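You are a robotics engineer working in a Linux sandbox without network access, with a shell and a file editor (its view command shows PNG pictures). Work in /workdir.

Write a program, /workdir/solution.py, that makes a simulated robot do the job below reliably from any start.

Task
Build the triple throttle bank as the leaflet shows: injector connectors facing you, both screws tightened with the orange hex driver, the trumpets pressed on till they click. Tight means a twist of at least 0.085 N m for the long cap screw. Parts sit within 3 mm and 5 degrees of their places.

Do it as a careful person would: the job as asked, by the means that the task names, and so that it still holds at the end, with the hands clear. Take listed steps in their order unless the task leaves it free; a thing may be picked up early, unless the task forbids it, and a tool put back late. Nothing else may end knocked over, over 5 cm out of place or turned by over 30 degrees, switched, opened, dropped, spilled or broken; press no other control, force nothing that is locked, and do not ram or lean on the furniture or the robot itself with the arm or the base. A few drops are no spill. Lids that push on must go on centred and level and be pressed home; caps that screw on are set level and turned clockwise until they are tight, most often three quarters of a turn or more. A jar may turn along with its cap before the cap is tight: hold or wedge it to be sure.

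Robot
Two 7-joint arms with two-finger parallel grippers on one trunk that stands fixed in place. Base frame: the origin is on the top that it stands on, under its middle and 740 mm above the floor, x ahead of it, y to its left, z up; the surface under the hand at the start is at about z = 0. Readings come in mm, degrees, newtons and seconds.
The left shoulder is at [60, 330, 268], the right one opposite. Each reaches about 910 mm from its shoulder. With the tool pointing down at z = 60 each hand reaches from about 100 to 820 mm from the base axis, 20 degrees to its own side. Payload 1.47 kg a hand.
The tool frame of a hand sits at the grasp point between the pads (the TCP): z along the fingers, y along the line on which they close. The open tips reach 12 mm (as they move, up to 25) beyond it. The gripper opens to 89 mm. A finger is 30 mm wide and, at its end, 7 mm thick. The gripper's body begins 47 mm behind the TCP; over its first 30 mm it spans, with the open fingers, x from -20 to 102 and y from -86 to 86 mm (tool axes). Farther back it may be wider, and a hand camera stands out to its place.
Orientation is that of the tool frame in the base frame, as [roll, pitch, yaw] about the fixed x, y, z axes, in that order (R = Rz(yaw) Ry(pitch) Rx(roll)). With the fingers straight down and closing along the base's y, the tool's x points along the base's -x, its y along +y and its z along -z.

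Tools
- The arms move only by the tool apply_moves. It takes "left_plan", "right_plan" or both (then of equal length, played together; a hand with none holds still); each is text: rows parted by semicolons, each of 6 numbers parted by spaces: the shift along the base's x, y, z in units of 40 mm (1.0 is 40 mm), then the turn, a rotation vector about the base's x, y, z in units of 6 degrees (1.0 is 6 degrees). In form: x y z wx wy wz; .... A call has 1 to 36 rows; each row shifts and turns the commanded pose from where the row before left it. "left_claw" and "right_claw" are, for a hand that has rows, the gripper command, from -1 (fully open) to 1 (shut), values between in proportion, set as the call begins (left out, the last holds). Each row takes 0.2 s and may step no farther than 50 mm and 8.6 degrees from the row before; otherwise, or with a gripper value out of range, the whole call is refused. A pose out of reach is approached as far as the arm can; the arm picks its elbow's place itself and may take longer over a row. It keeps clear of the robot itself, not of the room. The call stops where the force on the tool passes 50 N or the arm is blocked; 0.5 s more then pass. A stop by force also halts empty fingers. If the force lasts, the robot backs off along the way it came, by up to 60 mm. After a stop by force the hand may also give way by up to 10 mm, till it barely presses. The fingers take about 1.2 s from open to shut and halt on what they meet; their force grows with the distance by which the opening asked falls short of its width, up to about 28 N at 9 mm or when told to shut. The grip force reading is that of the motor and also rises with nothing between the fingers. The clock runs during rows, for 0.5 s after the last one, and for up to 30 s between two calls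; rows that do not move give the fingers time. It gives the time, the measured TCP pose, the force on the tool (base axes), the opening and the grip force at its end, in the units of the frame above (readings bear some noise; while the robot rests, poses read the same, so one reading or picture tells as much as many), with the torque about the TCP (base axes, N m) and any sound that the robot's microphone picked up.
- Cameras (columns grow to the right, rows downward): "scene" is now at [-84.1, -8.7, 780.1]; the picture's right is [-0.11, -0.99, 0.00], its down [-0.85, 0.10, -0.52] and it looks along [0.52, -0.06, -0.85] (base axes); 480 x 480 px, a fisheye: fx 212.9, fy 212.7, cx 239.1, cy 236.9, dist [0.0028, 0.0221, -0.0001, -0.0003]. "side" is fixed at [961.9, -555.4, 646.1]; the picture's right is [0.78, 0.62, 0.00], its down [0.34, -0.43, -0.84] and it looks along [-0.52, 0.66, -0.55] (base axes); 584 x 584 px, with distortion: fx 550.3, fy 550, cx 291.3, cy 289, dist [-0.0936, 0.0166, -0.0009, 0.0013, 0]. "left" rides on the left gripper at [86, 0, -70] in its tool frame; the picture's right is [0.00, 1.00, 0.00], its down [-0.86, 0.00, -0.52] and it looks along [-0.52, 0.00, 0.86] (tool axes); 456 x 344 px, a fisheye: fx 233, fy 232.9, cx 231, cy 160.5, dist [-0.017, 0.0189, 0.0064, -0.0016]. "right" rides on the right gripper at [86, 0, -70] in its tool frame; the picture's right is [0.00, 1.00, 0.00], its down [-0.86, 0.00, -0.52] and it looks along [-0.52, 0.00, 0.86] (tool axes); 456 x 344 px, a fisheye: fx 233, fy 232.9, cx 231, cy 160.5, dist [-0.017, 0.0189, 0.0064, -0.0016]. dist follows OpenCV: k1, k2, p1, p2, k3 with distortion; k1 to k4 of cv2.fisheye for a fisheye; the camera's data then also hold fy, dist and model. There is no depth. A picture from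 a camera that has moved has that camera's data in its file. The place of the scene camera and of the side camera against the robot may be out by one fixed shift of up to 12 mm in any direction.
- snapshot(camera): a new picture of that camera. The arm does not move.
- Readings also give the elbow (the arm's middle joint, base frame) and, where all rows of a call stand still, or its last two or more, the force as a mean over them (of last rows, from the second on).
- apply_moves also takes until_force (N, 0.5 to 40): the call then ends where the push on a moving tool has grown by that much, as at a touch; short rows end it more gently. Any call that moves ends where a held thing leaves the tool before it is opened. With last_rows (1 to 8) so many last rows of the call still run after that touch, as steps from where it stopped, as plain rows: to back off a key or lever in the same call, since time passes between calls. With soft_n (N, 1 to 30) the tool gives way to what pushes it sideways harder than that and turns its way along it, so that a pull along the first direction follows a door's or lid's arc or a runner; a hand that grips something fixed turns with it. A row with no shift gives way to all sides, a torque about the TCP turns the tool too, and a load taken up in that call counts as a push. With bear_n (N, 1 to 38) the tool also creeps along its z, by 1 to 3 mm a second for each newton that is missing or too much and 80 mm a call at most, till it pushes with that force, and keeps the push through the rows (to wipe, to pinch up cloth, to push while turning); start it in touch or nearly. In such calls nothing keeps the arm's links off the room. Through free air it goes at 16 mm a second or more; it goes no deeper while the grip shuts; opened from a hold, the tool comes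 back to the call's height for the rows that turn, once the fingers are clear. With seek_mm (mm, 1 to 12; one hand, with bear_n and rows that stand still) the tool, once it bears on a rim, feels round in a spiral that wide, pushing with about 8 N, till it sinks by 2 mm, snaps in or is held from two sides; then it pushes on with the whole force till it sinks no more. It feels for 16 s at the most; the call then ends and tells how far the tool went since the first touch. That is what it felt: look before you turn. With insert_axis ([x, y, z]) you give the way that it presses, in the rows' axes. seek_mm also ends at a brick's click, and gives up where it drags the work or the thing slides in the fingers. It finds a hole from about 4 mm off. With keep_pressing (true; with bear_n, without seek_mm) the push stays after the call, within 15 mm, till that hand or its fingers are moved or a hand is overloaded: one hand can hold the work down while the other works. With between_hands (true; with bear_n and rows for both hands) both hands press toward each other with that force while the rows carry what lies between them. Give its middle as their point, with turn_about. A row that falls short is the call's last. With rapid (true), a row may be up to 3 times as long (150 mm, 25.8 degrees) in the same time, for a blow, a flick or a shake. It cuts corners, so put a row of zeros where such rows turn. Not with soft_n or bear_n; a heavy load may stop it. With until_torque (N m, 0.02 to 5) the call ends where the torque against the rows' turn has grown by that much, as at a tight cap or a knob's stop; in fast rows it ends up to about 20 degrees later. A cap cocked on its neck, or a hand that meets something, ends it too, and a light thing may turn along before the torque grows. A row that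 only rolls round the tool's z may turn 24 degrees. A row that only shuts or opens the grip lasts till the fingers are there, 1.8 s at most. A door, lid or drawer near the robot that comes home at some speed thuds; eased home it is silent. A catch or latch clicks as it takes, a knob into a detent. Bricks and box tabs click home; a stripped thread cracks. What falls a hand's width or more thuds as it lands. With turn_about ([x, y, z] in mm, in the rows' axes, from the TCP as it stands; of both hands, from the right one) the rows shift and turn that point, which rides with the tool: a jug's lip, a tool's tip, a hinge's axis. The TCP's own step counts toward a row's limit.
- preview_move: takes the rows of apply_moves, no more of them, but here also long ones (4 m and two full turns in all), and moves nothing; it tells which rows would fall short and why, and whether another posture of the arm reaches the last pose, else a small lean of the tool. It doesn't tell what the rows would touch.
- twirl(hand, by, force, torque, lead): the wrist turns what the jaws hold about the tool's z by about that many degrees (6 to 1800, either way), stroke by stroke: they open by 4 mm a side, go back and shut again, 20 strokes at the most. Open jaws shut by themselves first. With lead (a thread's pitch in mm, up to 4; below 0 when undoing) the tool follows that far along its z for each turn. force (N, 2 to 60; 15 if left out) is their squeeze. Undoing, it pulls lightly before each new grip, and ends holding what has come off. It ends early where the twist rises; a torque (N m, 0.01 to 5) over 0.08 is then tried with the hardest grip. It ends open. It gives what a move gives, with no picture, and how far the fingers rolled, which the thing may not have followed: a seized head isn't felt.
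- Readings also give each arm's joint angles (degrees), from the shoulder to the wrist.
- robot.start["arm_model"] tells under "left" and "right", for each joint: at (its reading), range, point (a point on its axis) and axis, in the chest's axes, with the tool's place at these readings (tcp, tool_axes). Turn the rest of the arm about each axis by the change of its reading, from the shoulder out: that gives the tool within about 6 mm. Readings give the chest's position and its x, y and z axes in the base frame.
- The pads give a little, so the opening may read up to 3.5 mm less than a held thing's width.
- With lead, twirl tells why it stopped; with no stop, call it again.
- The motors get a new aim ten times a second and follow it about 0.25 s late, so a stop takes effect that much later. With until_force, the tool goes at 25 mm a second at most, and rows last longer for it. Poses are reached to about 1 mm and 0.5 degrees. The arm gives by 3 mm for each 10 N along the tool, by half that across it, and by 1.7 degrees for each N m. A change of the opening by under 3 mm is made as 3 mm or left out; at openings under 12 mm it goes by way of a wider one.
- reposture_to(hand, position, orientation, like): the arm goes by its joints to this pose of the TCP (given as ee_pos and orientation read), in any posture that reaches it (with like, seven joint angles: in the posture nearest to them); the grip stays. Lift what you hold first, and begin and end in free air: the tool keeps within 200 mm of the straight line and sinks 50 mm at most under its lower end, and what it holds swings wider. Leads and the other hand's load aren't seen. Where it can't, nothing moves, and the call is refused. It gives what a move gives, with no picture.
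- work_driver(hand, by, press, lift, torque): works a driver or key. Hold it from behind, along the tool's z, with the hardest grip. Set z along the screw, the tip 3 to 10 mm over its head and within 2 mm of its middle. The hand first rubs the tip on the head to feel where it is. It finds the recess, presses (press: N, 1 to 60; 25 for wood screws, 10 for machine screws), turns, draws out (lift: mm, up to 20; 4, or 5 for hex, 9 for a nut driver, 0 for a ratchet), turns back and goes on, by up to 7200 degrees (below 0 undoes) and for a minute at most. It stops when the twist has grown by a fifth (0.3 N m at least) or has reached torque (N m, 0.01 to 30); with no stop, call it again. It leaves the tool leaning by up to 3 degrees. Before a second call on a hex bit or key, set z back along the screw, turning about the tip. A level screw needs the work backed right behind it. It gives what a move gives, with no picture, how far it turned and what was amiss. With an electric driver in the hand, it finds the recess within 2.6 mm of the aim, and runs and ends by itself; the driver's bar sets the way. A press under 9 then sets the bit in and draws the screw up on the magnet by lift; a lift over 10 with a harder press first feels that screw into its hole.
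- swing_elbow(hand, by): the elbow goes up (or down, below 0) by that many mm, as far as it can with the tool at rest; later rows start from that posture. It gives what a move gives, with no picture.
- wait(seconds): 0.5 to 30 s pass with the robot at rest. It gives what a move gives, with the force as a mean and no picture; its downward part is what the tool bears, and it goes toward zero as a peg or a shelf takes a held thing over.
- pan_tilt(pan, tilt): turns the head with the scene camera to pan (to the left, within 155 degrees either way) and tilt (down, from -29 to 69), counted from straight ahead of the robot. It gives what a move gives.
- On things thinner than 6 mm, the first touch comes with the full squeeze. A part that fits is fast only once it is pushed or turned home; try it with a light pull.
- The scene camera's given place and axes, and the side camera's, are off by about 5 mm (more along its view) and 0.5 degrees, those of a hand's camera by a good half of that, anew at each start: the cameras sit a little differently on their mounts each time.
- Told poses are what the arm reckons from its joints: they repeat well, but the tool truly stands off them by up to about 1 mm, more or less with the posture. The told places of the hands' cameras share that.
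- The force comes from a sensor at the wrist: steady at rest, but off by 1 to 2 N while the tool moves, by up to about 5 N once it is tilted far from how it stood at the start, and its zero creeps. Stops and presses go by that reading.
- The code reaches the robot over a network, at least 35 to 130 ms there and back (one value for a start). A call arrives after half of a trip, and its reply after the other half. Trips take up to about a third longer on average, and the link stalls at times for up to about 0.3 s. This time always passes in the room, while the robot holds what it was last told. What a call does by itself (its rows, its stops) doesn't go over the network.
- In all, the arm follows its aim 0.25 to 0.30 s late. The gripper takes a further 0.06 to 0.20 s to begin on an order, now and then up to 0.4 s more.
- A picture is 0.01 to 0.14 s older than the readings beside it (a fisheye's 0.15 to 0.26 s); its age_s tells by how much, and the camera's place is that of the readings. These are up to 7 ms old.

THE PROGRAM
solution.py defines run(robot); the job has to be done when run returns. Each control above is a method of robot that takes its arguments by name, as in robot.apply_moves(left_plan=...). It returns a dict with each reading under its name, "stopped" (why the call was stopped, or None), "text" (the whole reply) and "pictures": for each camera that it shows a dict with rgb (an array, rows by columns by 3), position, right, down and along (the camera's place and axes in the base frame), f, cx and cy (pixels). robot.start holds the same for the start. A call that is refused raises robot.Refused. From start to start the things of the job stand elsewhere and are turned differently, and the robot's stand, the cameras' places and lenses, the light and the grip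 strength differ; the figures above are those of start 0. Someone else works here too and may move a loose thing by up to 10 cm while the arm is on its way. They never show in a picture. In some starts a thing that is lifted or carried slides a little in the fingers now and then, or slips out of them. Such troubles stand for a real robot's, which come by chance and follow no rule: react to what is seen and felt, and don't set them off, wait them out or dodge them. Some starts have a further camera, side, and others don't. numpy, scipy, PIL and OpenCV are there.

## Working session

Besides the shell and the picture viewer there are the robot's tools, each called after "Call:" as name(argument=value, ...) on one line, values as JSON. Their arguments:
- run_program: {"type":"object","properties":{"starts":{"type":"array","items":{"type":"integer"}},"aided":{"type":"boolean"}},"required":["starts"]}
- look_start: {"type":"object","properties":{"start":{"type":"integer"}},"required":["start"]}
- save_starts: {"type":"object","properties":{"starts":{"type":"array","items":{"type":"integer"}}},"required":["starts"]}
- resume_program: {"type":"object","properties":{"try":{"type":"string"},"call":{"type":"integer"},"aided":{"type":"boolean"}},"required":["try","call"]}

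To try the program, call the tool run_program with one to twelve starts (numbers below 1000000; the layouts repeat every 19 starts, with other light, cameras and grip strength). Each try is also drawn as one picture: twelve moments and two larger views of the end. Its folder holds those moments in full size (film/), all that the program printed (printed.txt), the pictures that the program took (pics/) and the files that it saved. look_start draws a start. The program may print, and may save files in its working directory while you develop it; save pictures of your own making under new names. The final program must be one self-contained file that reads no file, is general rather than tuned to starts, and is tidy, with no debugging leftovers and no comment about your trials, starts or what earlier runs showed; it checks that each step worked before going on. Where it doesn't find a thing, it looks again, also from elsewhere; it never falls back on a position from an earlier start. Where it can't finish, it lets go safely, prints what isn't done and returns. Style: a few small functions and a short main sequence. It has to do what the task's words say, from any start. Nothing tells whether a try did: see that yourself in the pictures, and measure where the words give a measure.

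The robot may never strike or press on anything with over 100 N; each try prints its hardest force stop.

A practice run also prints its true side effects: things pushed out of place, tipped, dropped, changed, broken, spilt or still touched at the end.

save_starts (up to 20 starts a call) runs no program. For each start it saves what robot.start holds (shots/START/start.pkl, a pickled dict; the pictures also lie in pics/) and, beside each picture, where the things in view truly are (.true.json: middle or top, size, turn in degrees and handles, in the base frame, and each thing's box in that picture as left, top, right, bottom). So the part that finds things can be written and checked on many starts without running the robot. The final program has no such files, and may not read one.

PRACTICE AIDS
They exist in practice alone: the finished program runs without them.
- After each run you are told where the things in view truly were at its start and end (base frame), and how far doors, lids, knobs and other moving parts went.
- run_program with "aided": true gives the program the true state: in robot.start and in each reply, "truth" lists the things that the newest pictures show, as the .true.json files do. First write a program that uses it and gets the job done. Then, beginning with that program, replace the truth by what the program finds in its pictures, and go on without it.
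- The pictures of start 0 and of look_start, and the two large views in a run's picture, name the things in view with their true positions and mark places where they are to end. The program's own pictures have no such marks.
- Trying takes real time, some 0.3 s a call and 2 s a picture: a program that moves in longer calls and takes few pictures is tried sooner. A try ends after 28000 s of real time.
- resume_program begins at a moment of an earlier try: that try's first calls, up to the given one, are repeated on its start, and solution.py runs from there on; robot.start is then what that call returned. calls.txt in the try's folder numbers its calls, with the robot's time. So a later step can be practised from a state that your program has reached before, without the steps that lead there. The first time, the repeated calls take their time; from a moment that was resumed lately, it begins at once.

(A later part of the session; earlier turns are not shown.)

View /workdir/my/t44.png

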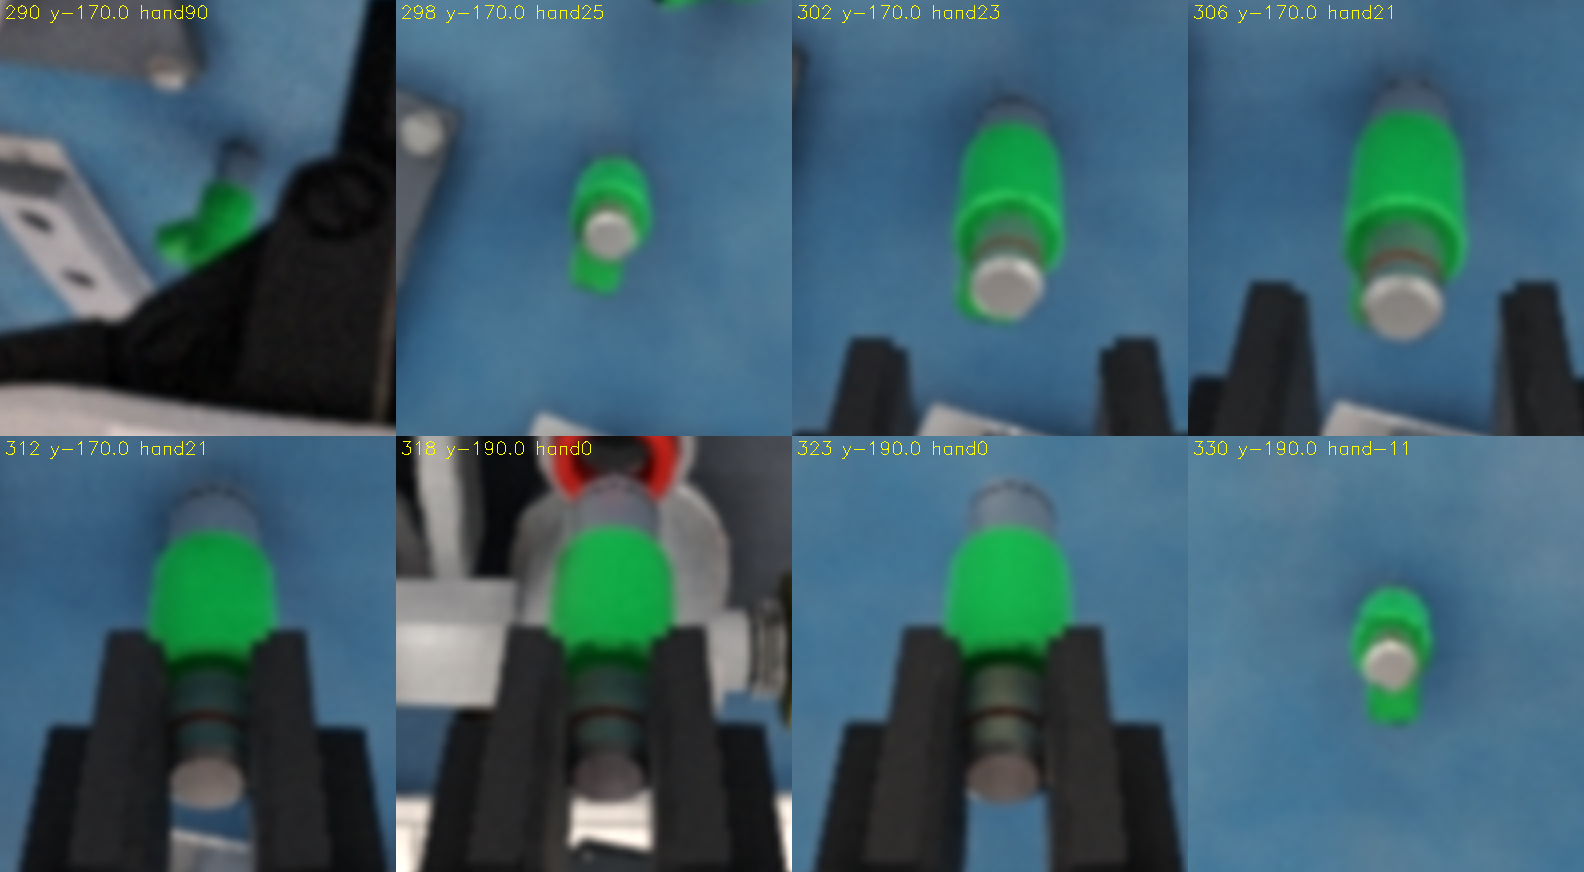

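```bash
cd /workdir; wc -l src/*.py; cat src/a_geometry.py src/b_things.py src/c_vision.py
```

```text
   83 src/a_geometry.py
  132 src/b_things.py
  196 src/c_vision.py
   80 src/d_search.py
  226 src/e_arm.py
  235 src/f_cell.py
  255 src/g_handling.py
  229 src/h_steps.py
 1436 total
"""Builds the triple throttle bank: seals, injectors, spacers, rail, screws, trumpets.

Poses are 4 x 4 matrices in the base frame; lengths are in mm, angles in degrees.
"""
from collections import namedtuple
from contextlib import contextmanager, suppress
from copy import copy
from itertools import product

import cv2
import numpy as np
from numpy.linalg import inv, norm
from scipy.spatial.distance import cdist
from scipy.spatial.transform import Rotation


class Trouble(Exception):
    """A step that did not work."""


class Dropped(Trouble):
    """The held part has left the hand."""


# ---------------------------------------------------------------- geometry

def pose(x=0, y=0, z=0, rx=0, ry=0, rz=0):
    """A shift and a turn (as a rotation vector)."""
    T = np.eye(4)
    T[:3, :3] = cv2.Rodrigues(np.radians([float(rx), ry, rz]))[0]
    T[:3, 3] = x, y, z
    return T


def apply(T, points):
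    return np.asarray(points, float) @ T[:3, :3].T + T[:3, 3]


def place(T):
    return T[:3, 3]


def heading(T):
    return np.degrees(np.arctan2(T[1, 0], T[0, 0]))


def slant(T):
    """How far a pose's z axis is from upright, either way up."""
    return np.degrees(np.arccos(min(1, abs(T[2, 2]))))


def turn_between(a, b):
    """The rotation vector, in base axes, that turns pose a into pose b."""
    return Rotation.from_matrix(b[:3, :3] @ a[:3, :3].T).as_rotvec(degrees=True)


def wrap(angle):
    return (angle + 180) % 360 - 180


def highest(scored):
    return max(scored, key=lambda entry: entry[0])


def circle(r, z, x=0, y=0, n=24):
    a = np.arange(n) * 2 * np.pi / n
    return np.c_[x + r * np.cos(a), y + r * np.sin(a), np.full(n, z)]


def tube(r, z0, z1, x=0, y=0, n=24):
    return np.vstack([circle(r, z0, x, y, n), circle(r, z1, x, y, n)])


def block(xs, ys, zs):
    return np.array(list(product(xs, ys, zs)), float)


def rim(r, z, x=0, y=0, bright_inside=True):
    """A round edge as pairs of points, with its brighter side to the left."""
    points = circle(r, z, x, y, int(12 + 1.5 * r))[::1 if bright_inside else -1]
    return np.stack([points, np.roll(points, -1, 0)], 1)


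# ---------------------------------------------------------------- the things

BENCH_RGB = np.array([54, 82, 100])
# The mix of R, G, B that brings a colour out, and its bounds in (log R/G, log B/G).
COLOURS = {
    "red": ((1, -1, 0), (0.4, -0.5), (9, 0.7)),
    "green": ((-0.4, 1, -0.6), (-9, -9), (-0.5, -0.25)),
    "brass": ((0.5, 0.5, -1), (-0.42, -9), (0.6, -0.12)),
    "blue": ((0, -1.2, 1), (-9, 0.42), (0.2, 9)),
    "orange": ((1, 0, -1), (0.3, -9), (9, -0.25)),
    "grey": ((0.33, 0.33, 0.33), (-0.16, -0.16), (0.16, 0.16)),
    "steel": ((1, 0, -1), (-0.28, -0.16), (0.16, 0.3)),
    "black": ((-0.6, -0.2, -0.2), None, None),
    "bench": (None, (-0.6, 0.03), (-0.2, 0.33)),
}

ANY_YAW = range(-180, 180, 15)
Part = namedtuple("Part", "kind pose score", defaults=[1])
# The finger tips' height on a part, its width, the opening asked, and the turns and shifts to choose from.
Grip = namedtuple("Grip", "tips width squeeze yaws shifts", defaults=(0, ANY_YAW, (0, -7, 7)))


class Kind:
    """A part's looks, as it stands upright, and how it is held.

    solids are the convex pieces in its colour, and faint those that give no clear outline as it stands;
    front and back are pieces in other colours that show before and behind them; marks are the edges
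    on its faces; sunk is how deep it stands in a holder.
    """

    def __init__(self, name, colour, grip, solids, front=(), back=(), faint=(), marks=(), headings=(0,), sunk=0):
        self.name, self.colour, self.grip, self.marks, self.sunk = name, colour, grip, marks, sunk
        self.solids, self.front, self.back, self.coloured = solids, front, back, [*solids, *faint]
        self.pieces = [*self.coloured, *front, *back]
        self.corners = np.vstack(self.pieces)
        self.height, self.span = self.corners[:, 2].max(), np.ptp(self.corners[:, :2], axis=0).max()
        self.rests = [pose(z=4 if sunk else 0, rz=a) for a in headings]
        self.round = len(headings) == 1
        self.freedom = (4, 4, 0, 0, 0, 0 if self.round else 8)
        self.standing, self.frame, self.poise, self.fallen = self, np.eye(4), np.eye(4), []

    def lies(self, at, height, width, tilt=90, roll=90, tips=1, arc=180, colour=None, poise=np.eye(4)):
        """Adds a way of lying, as a kind whose x runs toward the side that is to come up.

        The point of the part that is given lies at a height over that kind's origin, where it is gripped;
        that x points within an arc either side of ahead. When it is stood up again, it is let go
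        off its place by poise, and settles by itself.
        """
        frame = pose(z=height, ry=tilt) @ pose(rz=roll) @ pose(*np.negative(at))
        groups = [[apply(frame, piece) for piece in group] for group in (self.coloured, self.front, self.back)]
        kind = Kind(f"fallen {self.name}", colour or self.colour, Grip(tips, width, self.grip.squeeze), *groups,
                    headings=range(-arc, arc, 5 if max(self.span, self.height) > 100 else 15))
        kind.standing, kind.frame, kind.poise = self, frame, poise
        if self.span > 100:  # one end may rest on something
            kind.freedom = (4, 4, 3, 3, 0, 8)
        self.fallen.append(kind)

    def edges(self, view, T):
        return np.vstack([view.outline(self.solids, T, self.front), *self.marks])

    def sure_edges(self, view, T):
        """The edges that show whatever stands behind the part."""
        return np.vstack(self.marks) if self.marks and self.colour in ("brass", "grey") else self.edges(view, T)


SEAL = Kind("seal", "red", Grip(3.5, 22, 20.5), [tube(12.5, 0, 12)])
CONNECTOR = pose(z=35.15, ry=-22)
INJECTOR = Kind("injector", "green", Grip(55, 12, yaws=range(-90, 91, 15)),
                [tube(9.85, 22.7, 50.5), apply(CONNECTOR, block((4, 23.5), (-5.9, 5.9), (-4.25, 4.25)))],
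                [tube(5.8, 49.5, 68), apply(CONNECTOR, block((23.5, 23.6), (-4.5, 4.5), (-5.5, 2.75)))],
                [tube(8, 0, 20)], headings=range(0, 360, 20))
SPACER = Kind("spacer", "brass", Grip(14, 14.6), [tube(7.3, 0, 30)],
              marks=[rim(7.4, 29.7), rim(3.3, 29.7, bright_inside=False)])
RAIL = Kind("rail", "red", Grip(17, 18, 0, (-90, 90), range(-40, 41, 10)),
            [block((-8.4, 8.4), (y, y + 17), (15, 31.5)) for y in range(-102, 102, 17)]
            + [np.vstack([tube(8.7, 0, 5, 25, y), block([0], (y - 8.7, y + 8.7), (0, 5))]) for y in (-40, 40)],
            back=[tube(6, 17, 29, 0, y) for y in (-106, 112, 124)],
            faint=[tube(11, 0, 15, 0, y) for y in (-80, 0, 80)]
            + [block((0, 8), (y - 8, y + 8), (0, 15)) for y in (-40, 40)],
            marks=[rim(3.6, 4.5, 25, y, False) for y in (-40, 40)], headings=range(0, 360, 5))
SCREW = Kind("screw", "grey", Grip(42, 10, shifts=[-6]), [tube(3, 0, 28)], faint=[tube(3, 28, 45), tube(5, 45, 51)],
             marks=[rim(2.9, 50.5, bright_inside=False)], sunk=26)
DRIVER = Kind("driver", "orange", Grip(89, 27, 0, range(-120, 181, 60), [0]),
              [np.vstack([circle(r, z, n=6) for r, z in ((8.2, 73), (15.5, 87), (15.5, 145.5), (13.5, 151))])],
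              back=[tube(3, 0, 73)], marks=[rim(8.7, 151.6, bright_inside=False)],
              headings=range(0, 360, 40), sunk=50)
BIT = Kind("bit", "black", None, [tube(2.9, 0, 55)])
TRUMPET = Kind("trumpet", "blue", Grip(28, 53.6, shifts=[0]),
               [tube(24.2, 0, 13), tube(20, 13, 43), tube(26.8, 43.3, 46)])

SEAL.lies((0, 0, 8), 12.5, 22, arc=90, poise=pose(rx=15))
INJECTOR.lies((7, 0, 42), 9.85, 33, poise=pose(ry=-4))
INJECTOR.lies((7, 0, 42), 9.85, 33, roll=-90, poise=pose(ry=-4))
INJECTOR.lies((0, 0, 40), 21.8, 19.7, tilt=69, roll=0, tips=12, poise=pose(ry=-4))
SPACER.lies((0, 0, 25), 7.3, 14.6, arc=90)
RAIL.lies((13, 40, 4), 24, 17.4, tilt=94, roll=180, tips=24, poise=pose(ry=-18))
RAIL.lies((30, 40, 16.5), 15, 17.4, tilt=180, roll=180, tips=15)
SCREW.lies((0, 0, 48), 5, 10, tilt=87.5, colour="steel", poise=pose(z=13))
DRIVER.lies((0, 0, 105), 13.5, 30, poise=pose(z=13))
TRUMPET.lies((0, 0, 38), 26.5, 53.6, tilt=86.7, tips=8, poise=pose(rx=15))
TRUMPET.lies((0, 0, 24), 22, 48.4, tilt=180, tips=22)

PLATE = 12  # the height of the body's base plate
SEATS = [(0, y) for y in (-80, 0, 80)]
POSTS = [(25, y) for y in (-40, 40)]
BORES = [(-50, y) for y in (-80, 0, 80)]
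BODY_EDGES = np.vstack(
    [rim(16.6, 49, *at) for at in SEATS] + [rim(8.1, 44, *at, False) for at in SEATS]
    + [rim(11.6, 66, *at) for at in POSTS] + [rim(2.85, 59, *at, False) for at in POSTS]
    + [rim(20.55, 83.5, *at) for at in BORES] + [rim(16.7, 83.5, *at, False) for at in BORES])


def reach_of_tips(width):
    """How far the finger tips stand beyond the TCP at an opening."""
    return np.sqrt(55 ** 2 - (width / 2 - 8.9) ** 2) - 30


def finger_boxes(width):
    """The fingers and their links, in tool axes."""
    tip = reach_of_tips(width)
    return [((-x, x), sorted([side * width / 2, side * (width / 2 + thick)]), (-85, tip - short))
            for x, thick, short in ((15, 8, 0), (15, 14, 14), (15, 32, 48), (9, 56 - 0.11 * width, 60))
            for side in (-1, 1)]


def hand_boxes(width):
    """The fingers, the gripper's body and the camera, in tool axes."""
    return finger_boxes(width) + [((-30, 30), (-53, 53), (-90, -47)), ((-38, 38), (-53, 53), (-160, -90)),
                                  ((-46, 46), (-46, 46), (-250, -150)),
                                  ((-63, 0), (-20, 20), (-140, -83)), ((0, 104), (-18, 18), (-150, -68))]


# ---------------------------------------------------------------- pictures

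class View:
    """A hand camera's picture, white-balanced on the bench top."""

    def __init__(self, picture, arm):
        self.arm, self.tool = arm, arm.tool
        self.focal = np.array([picture["f"], picture["fy"]])
        self.centre = np.array([picture["cx"], picture["cy"]])
        self.bend = np.r_[picture["dist"][::-1], 1]
        self.told = pose(*picture["position"])
        axes = np.array([picture[k] for k in ("right", "down", "along")], float).T
        self.told[:3, :3] = Rotation.from_matrix(axes).as_matrix()
        rgb = cv2.GaussianBlur(picture["rgb"].astype(np.float32), (0, 0), 0.7)
        r, g, b = np.moveaxis(rgb, 2, 0)
        bench = (b > 1.3 * r) & (g > 1.15 * r) & (b < 1.55 * g) & (g > 25)
        self.rgb = rgb * np.float32(BENCH_RGB / np.median(rgb[bench], 0)) if bench.any() else rgb
        level = np.log(self.rgb + 6)
        self.tint = level[..., ::2] - level[..., 1:2]
        rows, columns = np.indices(r.shape)
        lens = np.hypot(columns - self.centre[0], rows - self.centre[1]) < 1.05 * self.focal[0]
        hand = self.draw([block(*b) for b in finger_boxes(arm.width)], self.tool)
        self.clear = cv2.erode(np.uint8(lens & ~hand & (rows < 0.85 * len(r))), np.ones((5, 5)),
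                               borderValue=0) > 0

    @property
    def eye(self):
        return self.told @ self.arm.lens_fix

    def project(self, points):
        p = apply(inv(self.eye), points)
        r = np.hypot(p[..., 0], p[..., 1]) + 1e-9
        angle = np.arctan2(r, p[..., 2])
        scale = angle * np.polyval(self.bend, np.minimum(angle, 1.3) ** 2) / r
        return p[..., :2] * scale[..., None] * self.focal + self.centre

    def on_level(self, pixel, z):
        """Where the ray through a pixel meets the height z."""
        d = (pixel - self.centre) / self.focal
        angle = r = norm(d) + 1e-9
        for _ in range(6):
            angle = r / np.polyval(self.bend, angle ** 2)
        ray = self.eye[:3, :3] @ np.r_[np.sin(angle) * d / r, np.cos(angle)]
        return place(self.eye) + ray * (z - self.eye[2, 3]) / min(ray[2], -1e-3)

    def mask(self, colour):
        low, high = COLOURS[colour][1:]
        return (cv2.inRange(self.tint, low, high) > 0) & self.clear

    def channel(self, colour):
        return self.rgb @ np.float32(COLOURS[colour][0])

    def draw(self, solids, T):
        canvas = np.zeros(self.rgb.shape[:2], np.uint8)
        for solid in solids:
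            corners = np.int32(self.project(apply(T, solid)) * 8)
            cv2.fillConvexPoly(canvas, cv2.convexHull(corners), 1, shift=3)
        return canvas > 0

    def coverage(self, part):
        """The share of a part's outline that shows its colour."""
        drawn = self.draw(part.kind.coloured, part.pose) & self.clear
        return np.count_nonzero(self.mask(part.kind.colour) & drawn) / max(30, np.count_nonzero(drawn))

    def without(self, parts):
        """The view with those parts masked out."""
        view = copy(self)
        for part in parts:
            view.clear = view.clear & ~self.draw(part.kind.pieces, part.pose)
        return view

    def outline(self, solids, T, front=()):
        """The border of what shows of convex solids behind others, as pairs of points in their frame."""
        edges = []
        for solid, shows in [(s, True) for s in solids] + [(s, False) for s in front]:
            corners = np.float32(self.project(apply(T, solid)))
            order = cv2.convexHull(corners, clockwise=shows, returnPoints=False)[:, 0]
            for i, j in zip(order, np.roll(order, -1)):
                run = np.linspace(solid[i], solid[j], 2 + int(norm(corners[i] - corners[j]) / 3))
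                edges += zip(run, run[1:])
        edges, shown = np.array(edges), self.draw(solids, T) & ~self.draw(front, T)
        pixel, outward = self.edge_pixels(apply(T, edges))
        return edges[sample(shown, pixel - 2 * outward) > 0.5 + sample(shown, pixel + 2.5 * outward)]

    def edge_pixels(self, edges):
        """Each edge's middle in the picture and the way to its darker side."""
        along = self.project(edges[:, 1]) - self.project(edges[:, 0])
        along /= norm(along, axis=1, keepdims=True) + 1e-9
        return self.project(edges.mean(1)), along[:, ::-1] * [-1, 1]


def sample(image, pixels):
    pixels = np.float32(pixels)
    flat = pixels.ndim == 2
    values = cv2.remap(np.float32(image), pixels[None] if flat else pixels, None, cv2.INTER_LINEAR)
    return values[0] if flat else values


def nearest_edges(image, pixel, outward, reach):
    """How far outward the picture falls most steeply, and how steeply."""
    steps = np.arange(-reach - 1, reach + 1.01, 0.5)
    profile = sample(image, pixel[:, None] + steps[:, None] * outward[:, None])
    slope, steps = profile[:, :-2] - profile[:, 2:], steps[2:-2]
    before, here, after = slope[:, :-2], slope[:, 1:-1], slope[:, 2:]
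    peaks = np.where((here >= before) & (here > after), np.maximum(here, 0), 0)
    best = np.arange(len(pixel)), (peaks * np.exp(-0.5 * (steps / reach) ** 2)).argmax(1)
    fine = 0.25 * (before - after)[best] / np.minimum((before - 2 * here + after)[best], -1e-6)
    return steps[best[1]] + np.clip(fine, -0.5, 0.5), peaks[best]


def fit(views, edges_of, colour, T, freedom, axes=None, reach=6, lens=0):
    """Moves the pose T till its edges lie on those in the pictures.

    freedom is the spread allowed in each shift and turn about axes; with lens, the camera's
    mount is fitted too. Returns the pose and the share of edges that were found.
    """
    axes = pose(*place(T)) if axes is None else axes
    spread = np.r_[freedom, np.multiply(lens, [4, 4, 4, 1, 1, 1]), 0.3] + 1e-5
    images, total = [view.channel(colour) for view in views], np.zeros(13)
    for reach in np.round(2 * np.geomspace(reach, 2, 7)) / 2:
        rows = []
        for view, image in zip(views, images):
            edges = apply(T, edges_of(view, T))
            if len(edges) == 0:
                continue
            pixel, outward = view.edge_pixels(edges)
            points = edges.mean(1)
            pull = np.stack([((view.project(points + e) - pixel) * outward).sum(1) * 10
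                             for e in 0.1 * np.eye(3)], 1)
            own, camera = (np.c_[pull @ F[:3, :3],
                                 np.radians(np.cross(points - place(F), pull) @ F[:3, :3])]
                           for F in (axes, view.eye))
            offset, strength = nearest_edges(image, pixel, outward, reach)
            table = np.c_[own, -camera, np.ones(len(own)), offset - total[12], strength]
            rows += list(table[sample(view.clear, pixel) > 0.9])
        if len(rows) < 8:
            return T, 0.0
        rows = np.array(rows)
        J, offset, strength = rows[:, :13], rows[:, 13], rows[:, 14]
        strength = np.clip(strength / max(2, 0.6 * np.percentile(strength, 75)), 0, 1)
        weight = 3 * strength / (1 + (offset / (0.4 * reach)) ** 2) ** 2
        step = np.linalg.solve(J.T @ (J * weight[:, None]) + np.diag(spread ** -2),
                               J.T @ (weight * offset) - total / spread ** 2)
        total += step
        T = axes @ pose(*step[:6]) @ inv(axes) @ T
        if lens:
            views[0].arm.lens_fix = views[0].arm.lens_fix @ pose(*step[6:12])
    return T, np.mean((strength > 0.4) & (abs(offset) < 1.2))


def overlap(a, b):
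    return np.count_nonzero(a & b) / max(1, np.count_nonzero(a | b))


def centroid(mask):
    m = cv2.moments(np.uint8(mask), True)
    return np.array([m["m10"], m["m01"]]) / max(1, m["m00"])


def blobs(view, colour):
    """The patches of a colour, with their holes filled."""
    mask = cv2.morphologyEx(np.uint8(view.mask(colour)), cv2.MORPH_CLOSE, np.ones((3, 3)))
    for contour in cv2.findContours(mask, cv2.RETR_EXTERNAL, cv2.CHAIN_APPROX_SIMPLE)[0]:
        if cv2.contourArea(contour) > 25:
            yield cv2.drawContours(np.zeros_like(mask), [contour], 0, 1, -1) > 0


def recognise(view, kind, blob, floor):
    """The part at rest that best explains a patch; its score tells how well, by area and by edges."""
    def cover(T):
        free = ~view.draw(kind.front, T)
        return overlap(blob & (free | coloured), view.draw(kind.solids, T) & view.clear & free)

    guesses, coloured, middle = [], view.mask(kind.colour), np.vstack(kind.solids).mean(0)
    for T in kind.rests:
        z = apply(T, middle)[2] + floor
        seen = view.on_level(centroid(blob), z)
        T = pose(*(seen - apply(T, middle))) @ T
        drawn = view.draw(kind.solids, T)
        if 0.4 < np.count_nonzero(blob) / max(1, np.count_nonzero(drawn)) < 1.8:
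            guesses.append(pose(*(seen - view.on_level(centroid(drawn), z))) @ T)
    fits = [fit([view], kind.edges, kind.colour, T, kind.freedom, T, reach=4)
            for T in sorted(guesses, key=cover)[-6:] if cover(T) > 0.35]
    if not fits:
        return Part(kind, None, 0)
    part = fit_part([view], Part(kind, highest((cover(T) + share, T) for T, share in fits)[1]), reach=3)
    return part._replace(score=0.6 * cover(part.pose) + 0.4 * part.score - 0.07 * (kind is not kind.standing))


def fit_part(views, part, freedom=None, **options):
    """A part moved onto its edges in the pictures; its score is the share of them found."""
    kind = part.kind
    return Part(kind, *fit(views, kind.sure_edges, kind.colour, part.pose, freedom or kind.freedom, part.pose,
                           **options))
```

```bash
cd /workdir; cat src/d_search.py src/e_arm.py
```

```text
# ---------------------------------------------------------------- finding things on the bench

CELL = 2.0
GRID = np.stack(np.meshgrid(np.arange(100, 700, CELL), np.arange(-660, 660, CELL), indexing="ij"), -1)


def flatten(view, image, z):
    """A picture laid out on the grid at the height z."""
    return sample(image * view.clear, view.project(np.dstack([GRID, np.full(GRID.shape[:2], z)])))


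def best_pose(layers, headings):
    """The place and heading at which the spots of all layers score highest."""
    best = (-np.inf, None)
    for a in headings:
        score = sum(np.roll(image, -np.rint(apply(pose(rz=a), [*spot, 0])[:2] / CELL).astype(int), (0, 1))
                    for image, spots in layers for spot in spots)
        at = np.unravel_index(score.argmax(), score.shape)
        best = max(best, (score[at], pose(*GRID[at], rz=a)), key=lambda b: b[0])
    return best


def ring_response(flat, rings):
    """How strongly the grid shows rings of (radius, weight) round each cell."""
    distance = CELL * np.hypot(*np.mgrid[-14:15, -14:15])
    bands = [(abs(distance - r) < 1.6, weight) for r, weight in rings]
    return cv2.filter2D(flat, -1, sum(weight * band / band.sum() for band, weight in bands))


def fit_body(views, T, freedom=(9, 9, 0, 0, 0, 3), **options):
    return fit(views, lambda view, T: BODY_EDGES, "grey", T, freedom, **options)


def find_body(views):
    """The throttle body, known by the bright rims of its bores, seats and posts."""
    found = []
    for view in views:
        grey, layers = view.channel("grey") * view.mask("grey"), []
        for z, r, spots in ((83.5, 18.6, BORES), (49, 14, SEATS), (66, 9.5, POSTS)):
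            response = ring_response(flatten(view, grey, z), ((r, 1), (r - 6, -0.5), (r + 6, -0.5)))
            layers.append((np.minimum(cv2.dilate(response, np.ones((2, 2))), 40), spots))
        score, T = best_pose(layers, range(0, 360, 3))
        found.append((score, *fit_body([view], T, reach=3)))
    score, T, share = max(found, key=lambda f: f[0] * f[2])
    return T if share > 0.45 else None


def find_leaflet(views, bare):
    """The leaflet, known by its white front edge and the bare bench round it."""
    white = sum(flatten(view, view.mask("grey") & (view.channel("grey") > 110), 0) for view in views)
    inside = np.float32(np.minimum(white, 1) - 2 * bare)
    front, side = np.linspace(-204, 204, 14), np.linspace(-20, 90, 4)
    layers = [(inside, [(91, y) for y in front] + list(product(side, (-205, 205)))),
              (np.float32(bare), [(101, y) for y in front] + list(product(side, (-215, 215))))]
    layers = [(cv2.blur(image, (4, 4)), spots) for image, spots in layers]
    rough = heading(best_pose(layers, range(-60, 61, 4))[1])
    score, T = best_pose(layers, rough + np.arange(-3, 3.1))
    return T if score > 22 else None


def on_bench(view, blob, body):
    """Whether a patch is wholly in view and borders on the bare bench or the front of the body's base."""
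    near = (cv2.dilate(np.uint8(blob), np.ones((13, 13))) > 0) & ~blob
    ground = view.mask("bench") | view.draw([block((-24, 47), (-150, 150), [PLATE])], body)
    return view.clear[near].mean() > 0.9 and ground[near].mean() > 0.2


def find_screws(views, spots):
    """The screws among the spots: from every side a head shows a dark recess in a bright ring."""
    def shade(view, r):
        return sample(view.channel("grey"), view.project(spots[:, None] + circle(r, 0, n=8))).mean(1) + 9

    contrast, screws = np.min([np.log(shade(view, 4) / shade(view, 1.2)) for view in views], 0), []
    while contrast.max() > 0.25:
        head = spots[contrast.argmax()]
        contrast[norm(spots - head, axis=1) < 12] = 0
        screws.append(fit_part(views, Part(SCREW, pose(*head) @ pose(z=-SCREW.height)), (1, 1, 0, 0, 0, 0), reach=3))
    return [screw for screw in screws if screw.score > 0.4]


# ---------------------------------------------------------------- the arms

CAMERA_MOUNT = np.array([86.2, 0, -70])
JOINT_RANGES = [(-120, 120), (-65, 65), (-110, 110), (0, 172), (-90, 90), (12, 140), (-162, 162)]
ELBOW_LIMIT = -88  # a sign hangs behind the robot
STAGE = 45  # with a load the robot declines wider swings of a joint, or takes ways of its own


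def down(x, y, z, yaw=0, lean=0):
    """A tool pose with the fingers down; with lean they point away from the camera's side."""
    return pose(x, y, z, rz=yaw) @ pose(rx=180) @ pose(ry=-lean)


def raised(T, by):
    return pose(z=by) @ T


def gap_to_boxes(points, boxes):
    low, high = np.transpose(boxes, (2, 0, 1))[:, :, None]
    beyond = np.maximum(low - points, points - high)
    return (norm(np.maximum(beyond, 0), axis=2) + np.minimum(beyond.max(2), 0)).min(initial=99)


def gap_to_rod(points, a, b, radius):
    along = np.clip((points - a) @ (b - a) / ((b - a) @ (b - a)), 0, 1)
    return norm(points - a - along[:, None] * (b - a), axis=1).min(initial=999) - radius


class Arm:
    def __init__(self, cell, name):
        self.cell, self.name, self.side = cell, name, 1 if name == "left" else -1
        model, chest = cell.reply["arm_model"][name], pose(*cell.reply["chest position"])
        chest[:3, :3] = np.transpose(cell.reply["chest axes"])
        self.angles0, self.tool0 = np.array(model["at"]), chest @ pose(*model["tcp"])
        self.tool0[:3, :3] = chest[:3, :3] @ np.transpose(model["tool_axes"])
        self.points0 = apply(chest, model["point"])
        self.axes0 = model["axis"] @ chest[:3, :3].T / norm(model["axis"], axis=1, keepdims=True)
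        self.lens_fix, self.offsets = np.eye(4), []
        self.body = self.held = None

    def read(self, what):
        return np.array(self.cell.reply[f"{self.name}_{what}"], float)

    @property
    def width(self):
        return float(self.read("width"))

    @property
    def tool(self):
        """The tool's pose, in the frame of the camera's readings."""
        T = pose(*(self.read("ee_pos") - np.mean(self.offsets or [0], 0)))
        T[:3, :3] = Rotation.from_euler("xyz", self.read("orientation"), degrees=True).as_matrix()
        return T

    @property
    def load(self):
        """The box round the held part, in tool axes."""
        if self.held is None:
            return []
        points = apply(self.held.pose, self.held.kind.corners)
        return [np.c_[points.min(0), points.max(0)]]

    @property
    def carried(self):
        """The held part, in the base frame."""
        return self.held._replace(pose=self.tool @ self.held.pose)

    def azimuth(self, T):
        x, y, _ = place(T) - self.points0[1]
        return np.degrees(np.arctan2(y, x))

    def joints(self, angles):
        """The tool's pose and each joint's point and axis."""
        T, points, axes = np.eye(4), [], []
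        for point, axis, angle in zip(self.points0, self.axes0, angles - self.angles0):
            points.append(apply(T, point))
            axes.append(T[:3, :3] @ axis)
            turn = pose(0, 0, 0, *axis * angle)
            turn[:3, 3] = point - apply(turn, point)
            T = T @ turn
        return T @ self.tool0, np.array(points), np.array(axes)

    def solve(self, tool, first):
        """The joint angles for a tool pose with the first joint given, if there are any."""
        inward = -self.side * self.azimuth(tool)
        q = np.array([first, 0, inward - first, 125, 0, 55, inward + self.side * heading(tool)])
        for _ in range(25):
            T, points, axes = self.joints(q)
            error = np.r_[(place(tool) - place(T)) / 5, turn_between(T, tool)]
            if abs(error).max() < 0.03:
                return wrap(q) if all(low < a < high for a, (low, high) in zip(wrap(q), JOINT_RANGES)) else None
            J = np.c_[np.radians(np.cross(axes, place(T) - points)) / 5, axes][1:].T
            step = np.linalg.solve(J.T @ J + 1e-3 * np.eye(6), J.T @ error)
            q[1:] += step * min(1, 25 / abs(step).max())
        return None

    def hand_room(self, tool, width=None):
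        """The gap to the things on the bench, of the hand as it is or of the bare hand at an opening."""
        points = apply(inv(tool), self.cell.obstacles)
        points = points[norm(points - (0, 0, -50), axis=1) < 230]
        return gap_to_boxes(points, hand_boxes(width) if width else hand_boxes(self.width) + self.load)

    def link_room(self, angles):
        """The gap between the arm's links and the tall things round it."""
        tool, p, a = self.joints(angles)
        housing = p[1] - 78 * self.side * a[1]
        rods = [(p[1], housing, 54), (housing, housing + 0.45 * (p[2] - housing), 62),
                (p[1], p[2], 52), (p[3], p[4], 56), (p[4] - 45 * a[5], p[4] + 45 * a[5], 48),
                (p[4], apply(tool, (0, 0, -240)), 48)]
        tall = self.cell.obstacles[self.cell.obstacles[:, 2] > 110]
        behind = p[3, 0] - 60 * abs(a[3, 0]) - ELBOW_LIMIT
        return min(behind, *(gap_to_rod(tall, *rod) for rod in rods))

    def posture(self, tool):
        """The usual joint angles for a tool pose, or others that leave the links more room."""
        least = 55 if self.held and self.held.kind is DRIVER else 30  # driving swings the shoulder inward
        usual, best = max(least, -0.6 * self.side * self.azimuth(tool)), (4, None)
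        for first in usual + np.array([0, 15, -15, 30, -30, 50, -50]):
            q = self.solve(tool, first)
            if q is not None:
                best = max(best, (self.link_room(q), q), key=lambda b: b[0])
            if best[0] > 18:
                break
        return best[1]

    def way_room(self, way):
        """The least gap on a way by the joints, its two ends apart."""
        stops = np.vstack([np.linspace(a, b, 3 + int(abs(b - a).max() / 3))
                           for a, b in zip(way, way[1:])])
        tools = [self.joints(q)[0] for q in stops]
        low = 55 + max([box[2][1] for box in self.load], default=25)
        gaps = [min(self.hand_room(T), self.link_room(q) + 5, T[2, 3] - low) for T, q in zip(tools, stops)]
        for end in (0, -1):
            gaps[:] = [max(g, 20) if g > min(gaps[end], 8) - 1 and norm(place(T) - place(tools[end])) < 40
                       else g for g, T in zip(gaps, tools)]
        return min(gaps)

    def routes(self, goal):
        yield [goal]
        for z in (150, 200, 260, 340):
            start, end = ([raised(T, z - T[2, 3])] * int(z > T[2, 3] + 10) for T in (self.tool, goal))
            yield start + end + [goal]
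            yield start + [down(420, 330 * self.side, z)] + end + [goal]
        for x, y in ((60, 60), (80, 0), (60, -60)):  # out from under something
            yield [pose(x, y, 20) @ self.tool, down(420, 330 * self.side, 200), raised(goal, 40), goal]

    def way_to(self, goal):
        """The joint angles along the first route to a pose that is well clear of everything, if any is."""
        best = (2, None)
        for route in self.routes(goal):
            way = [self.read("joint angles"), *map(self.posture, route)]
            if all(q is not None for q in way):
                best = highest([best, (self.way_room(way), way)])
            if best[0] > 17:
                break
        return best[1]

    def travel(self, goal):
        way = self.way_to(goal)
        if way is None:
            raise Trouble(f"the {self.name} hand has no free way to {place(goal).round()}")
        for a, b in zip(way, way[1:]):
            stages = 1 + int(abs(b - a).max() / STAGE) * bool(self.held)
            for q in np.linspace(a, b, 1 + stages)[1:]:
                self.reposture(q)

    def reposture(self, angles):
        T = self.joints(angles)[0]
        orientation = Rotation.from_matrix(T[:3, :3]).as_euler("xyz", degrees=True)
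        if self.cell.call("reposture_to", hand=self.name, position=place(T).tolist(),
                          orientation=orientation.tolist(), like=angles.tolist()):
            raise Trouble(self.cell.reply["stopped"])

    def move(self, goal, step=30, **options):
        """Goes straight to a pose; tells why it stopped, if it did."""
        shift, turn = place(goal) - place(self.tool), turn_between(self.tool, goal)
        turn[abs(turn) < 0.3] = 0
        rows = min(36, 1 + int(max(norm(shift) / step, norm(turn) / 8)))
        row = " ".join(f"{v:.5f}" for v in np.r_[shift / 40, turn / 6] / rows)
        return self.cell.call("apply_moves", **{f"{self.name}_plan": ";".join([row] * rows)}, **options)

    def settle(self, goal):
        """Goes gently to a pose and makes up for what it falls short by."""
        for share in (1, 0.7, 0.5, 0.4, 0.4):
            error = place(goal) - place(self.tool)
            if norm(error * (1, 1, 0.3)) < 0.45 and norm(turn_between(self.tool, goal)) < 0.6:
                return
            stopped = self.move(pose(*(share - 1) * error) @ goal, 5, until_force=8)
            if stopped or norm(self.read("contact_force")) > 12:
                raise Trouble(f"the {self.name} hand met something")

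    def lower(self, by, force, step=2):
        """Goes down till it pushes with that force; tells whether it did."""
        return bool(self.move(raised(self.tool, -by), step, until_force=force))

    def push(self, force):
        """Pushes straight down and eases off; the aim leans toward the shoulder, as the arm gives outward."""
        way = apply(pose(rz=self.azimuth(self.tool)), (-0.35, 0, -1)) / 1.55
        self.lower(10, 3, 1)
        self.move(pose(*way * (force + 6)) @ self.tool, 1.2, until_force=force - 2)
        self.move(pose(*way * -self.read("contact_force")[2]) @ self.tool, 3)

    def rise(self, by, step=15):
        self.move(raised(self.tool, by), step)

    def grip(self, width):
        claw = float(np.clip(1 - width / 44.5, -1, 1))
        self.cell.call("apply_moves", **{f"{self.name}_plan": "0 0 0 0 0 0", f"{self.name}_claw": claw})

    def look(self):
        self.cell.call("wait", seconds=0.5)
        picture = self.cell.robot.snapshot(camera=self.name)["pictures"][self.name]
        self.offsets.append(self.read("ee_pos") + self.tool[:3, :3] @ CAMERA_MOUNT - picture["position"])
        return View(picture, self)

    def view_pose(self, point, yaw, distance, lean=0):
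        """The tool pose from which the camera sees a point from nearly above."""
        T = down(0, 0, 0, yaw, lean)
        return pose(*(point - apply(T, CAMERA_MOUNT + distance * np.array([-0.3, 0, 0.95])))) @ T

    def park(self):
        goal = down(420, 470 * self.side, 320)
        if norm(place(goal) - place(self.tool)) > 10:
            self.travel(goal)
```

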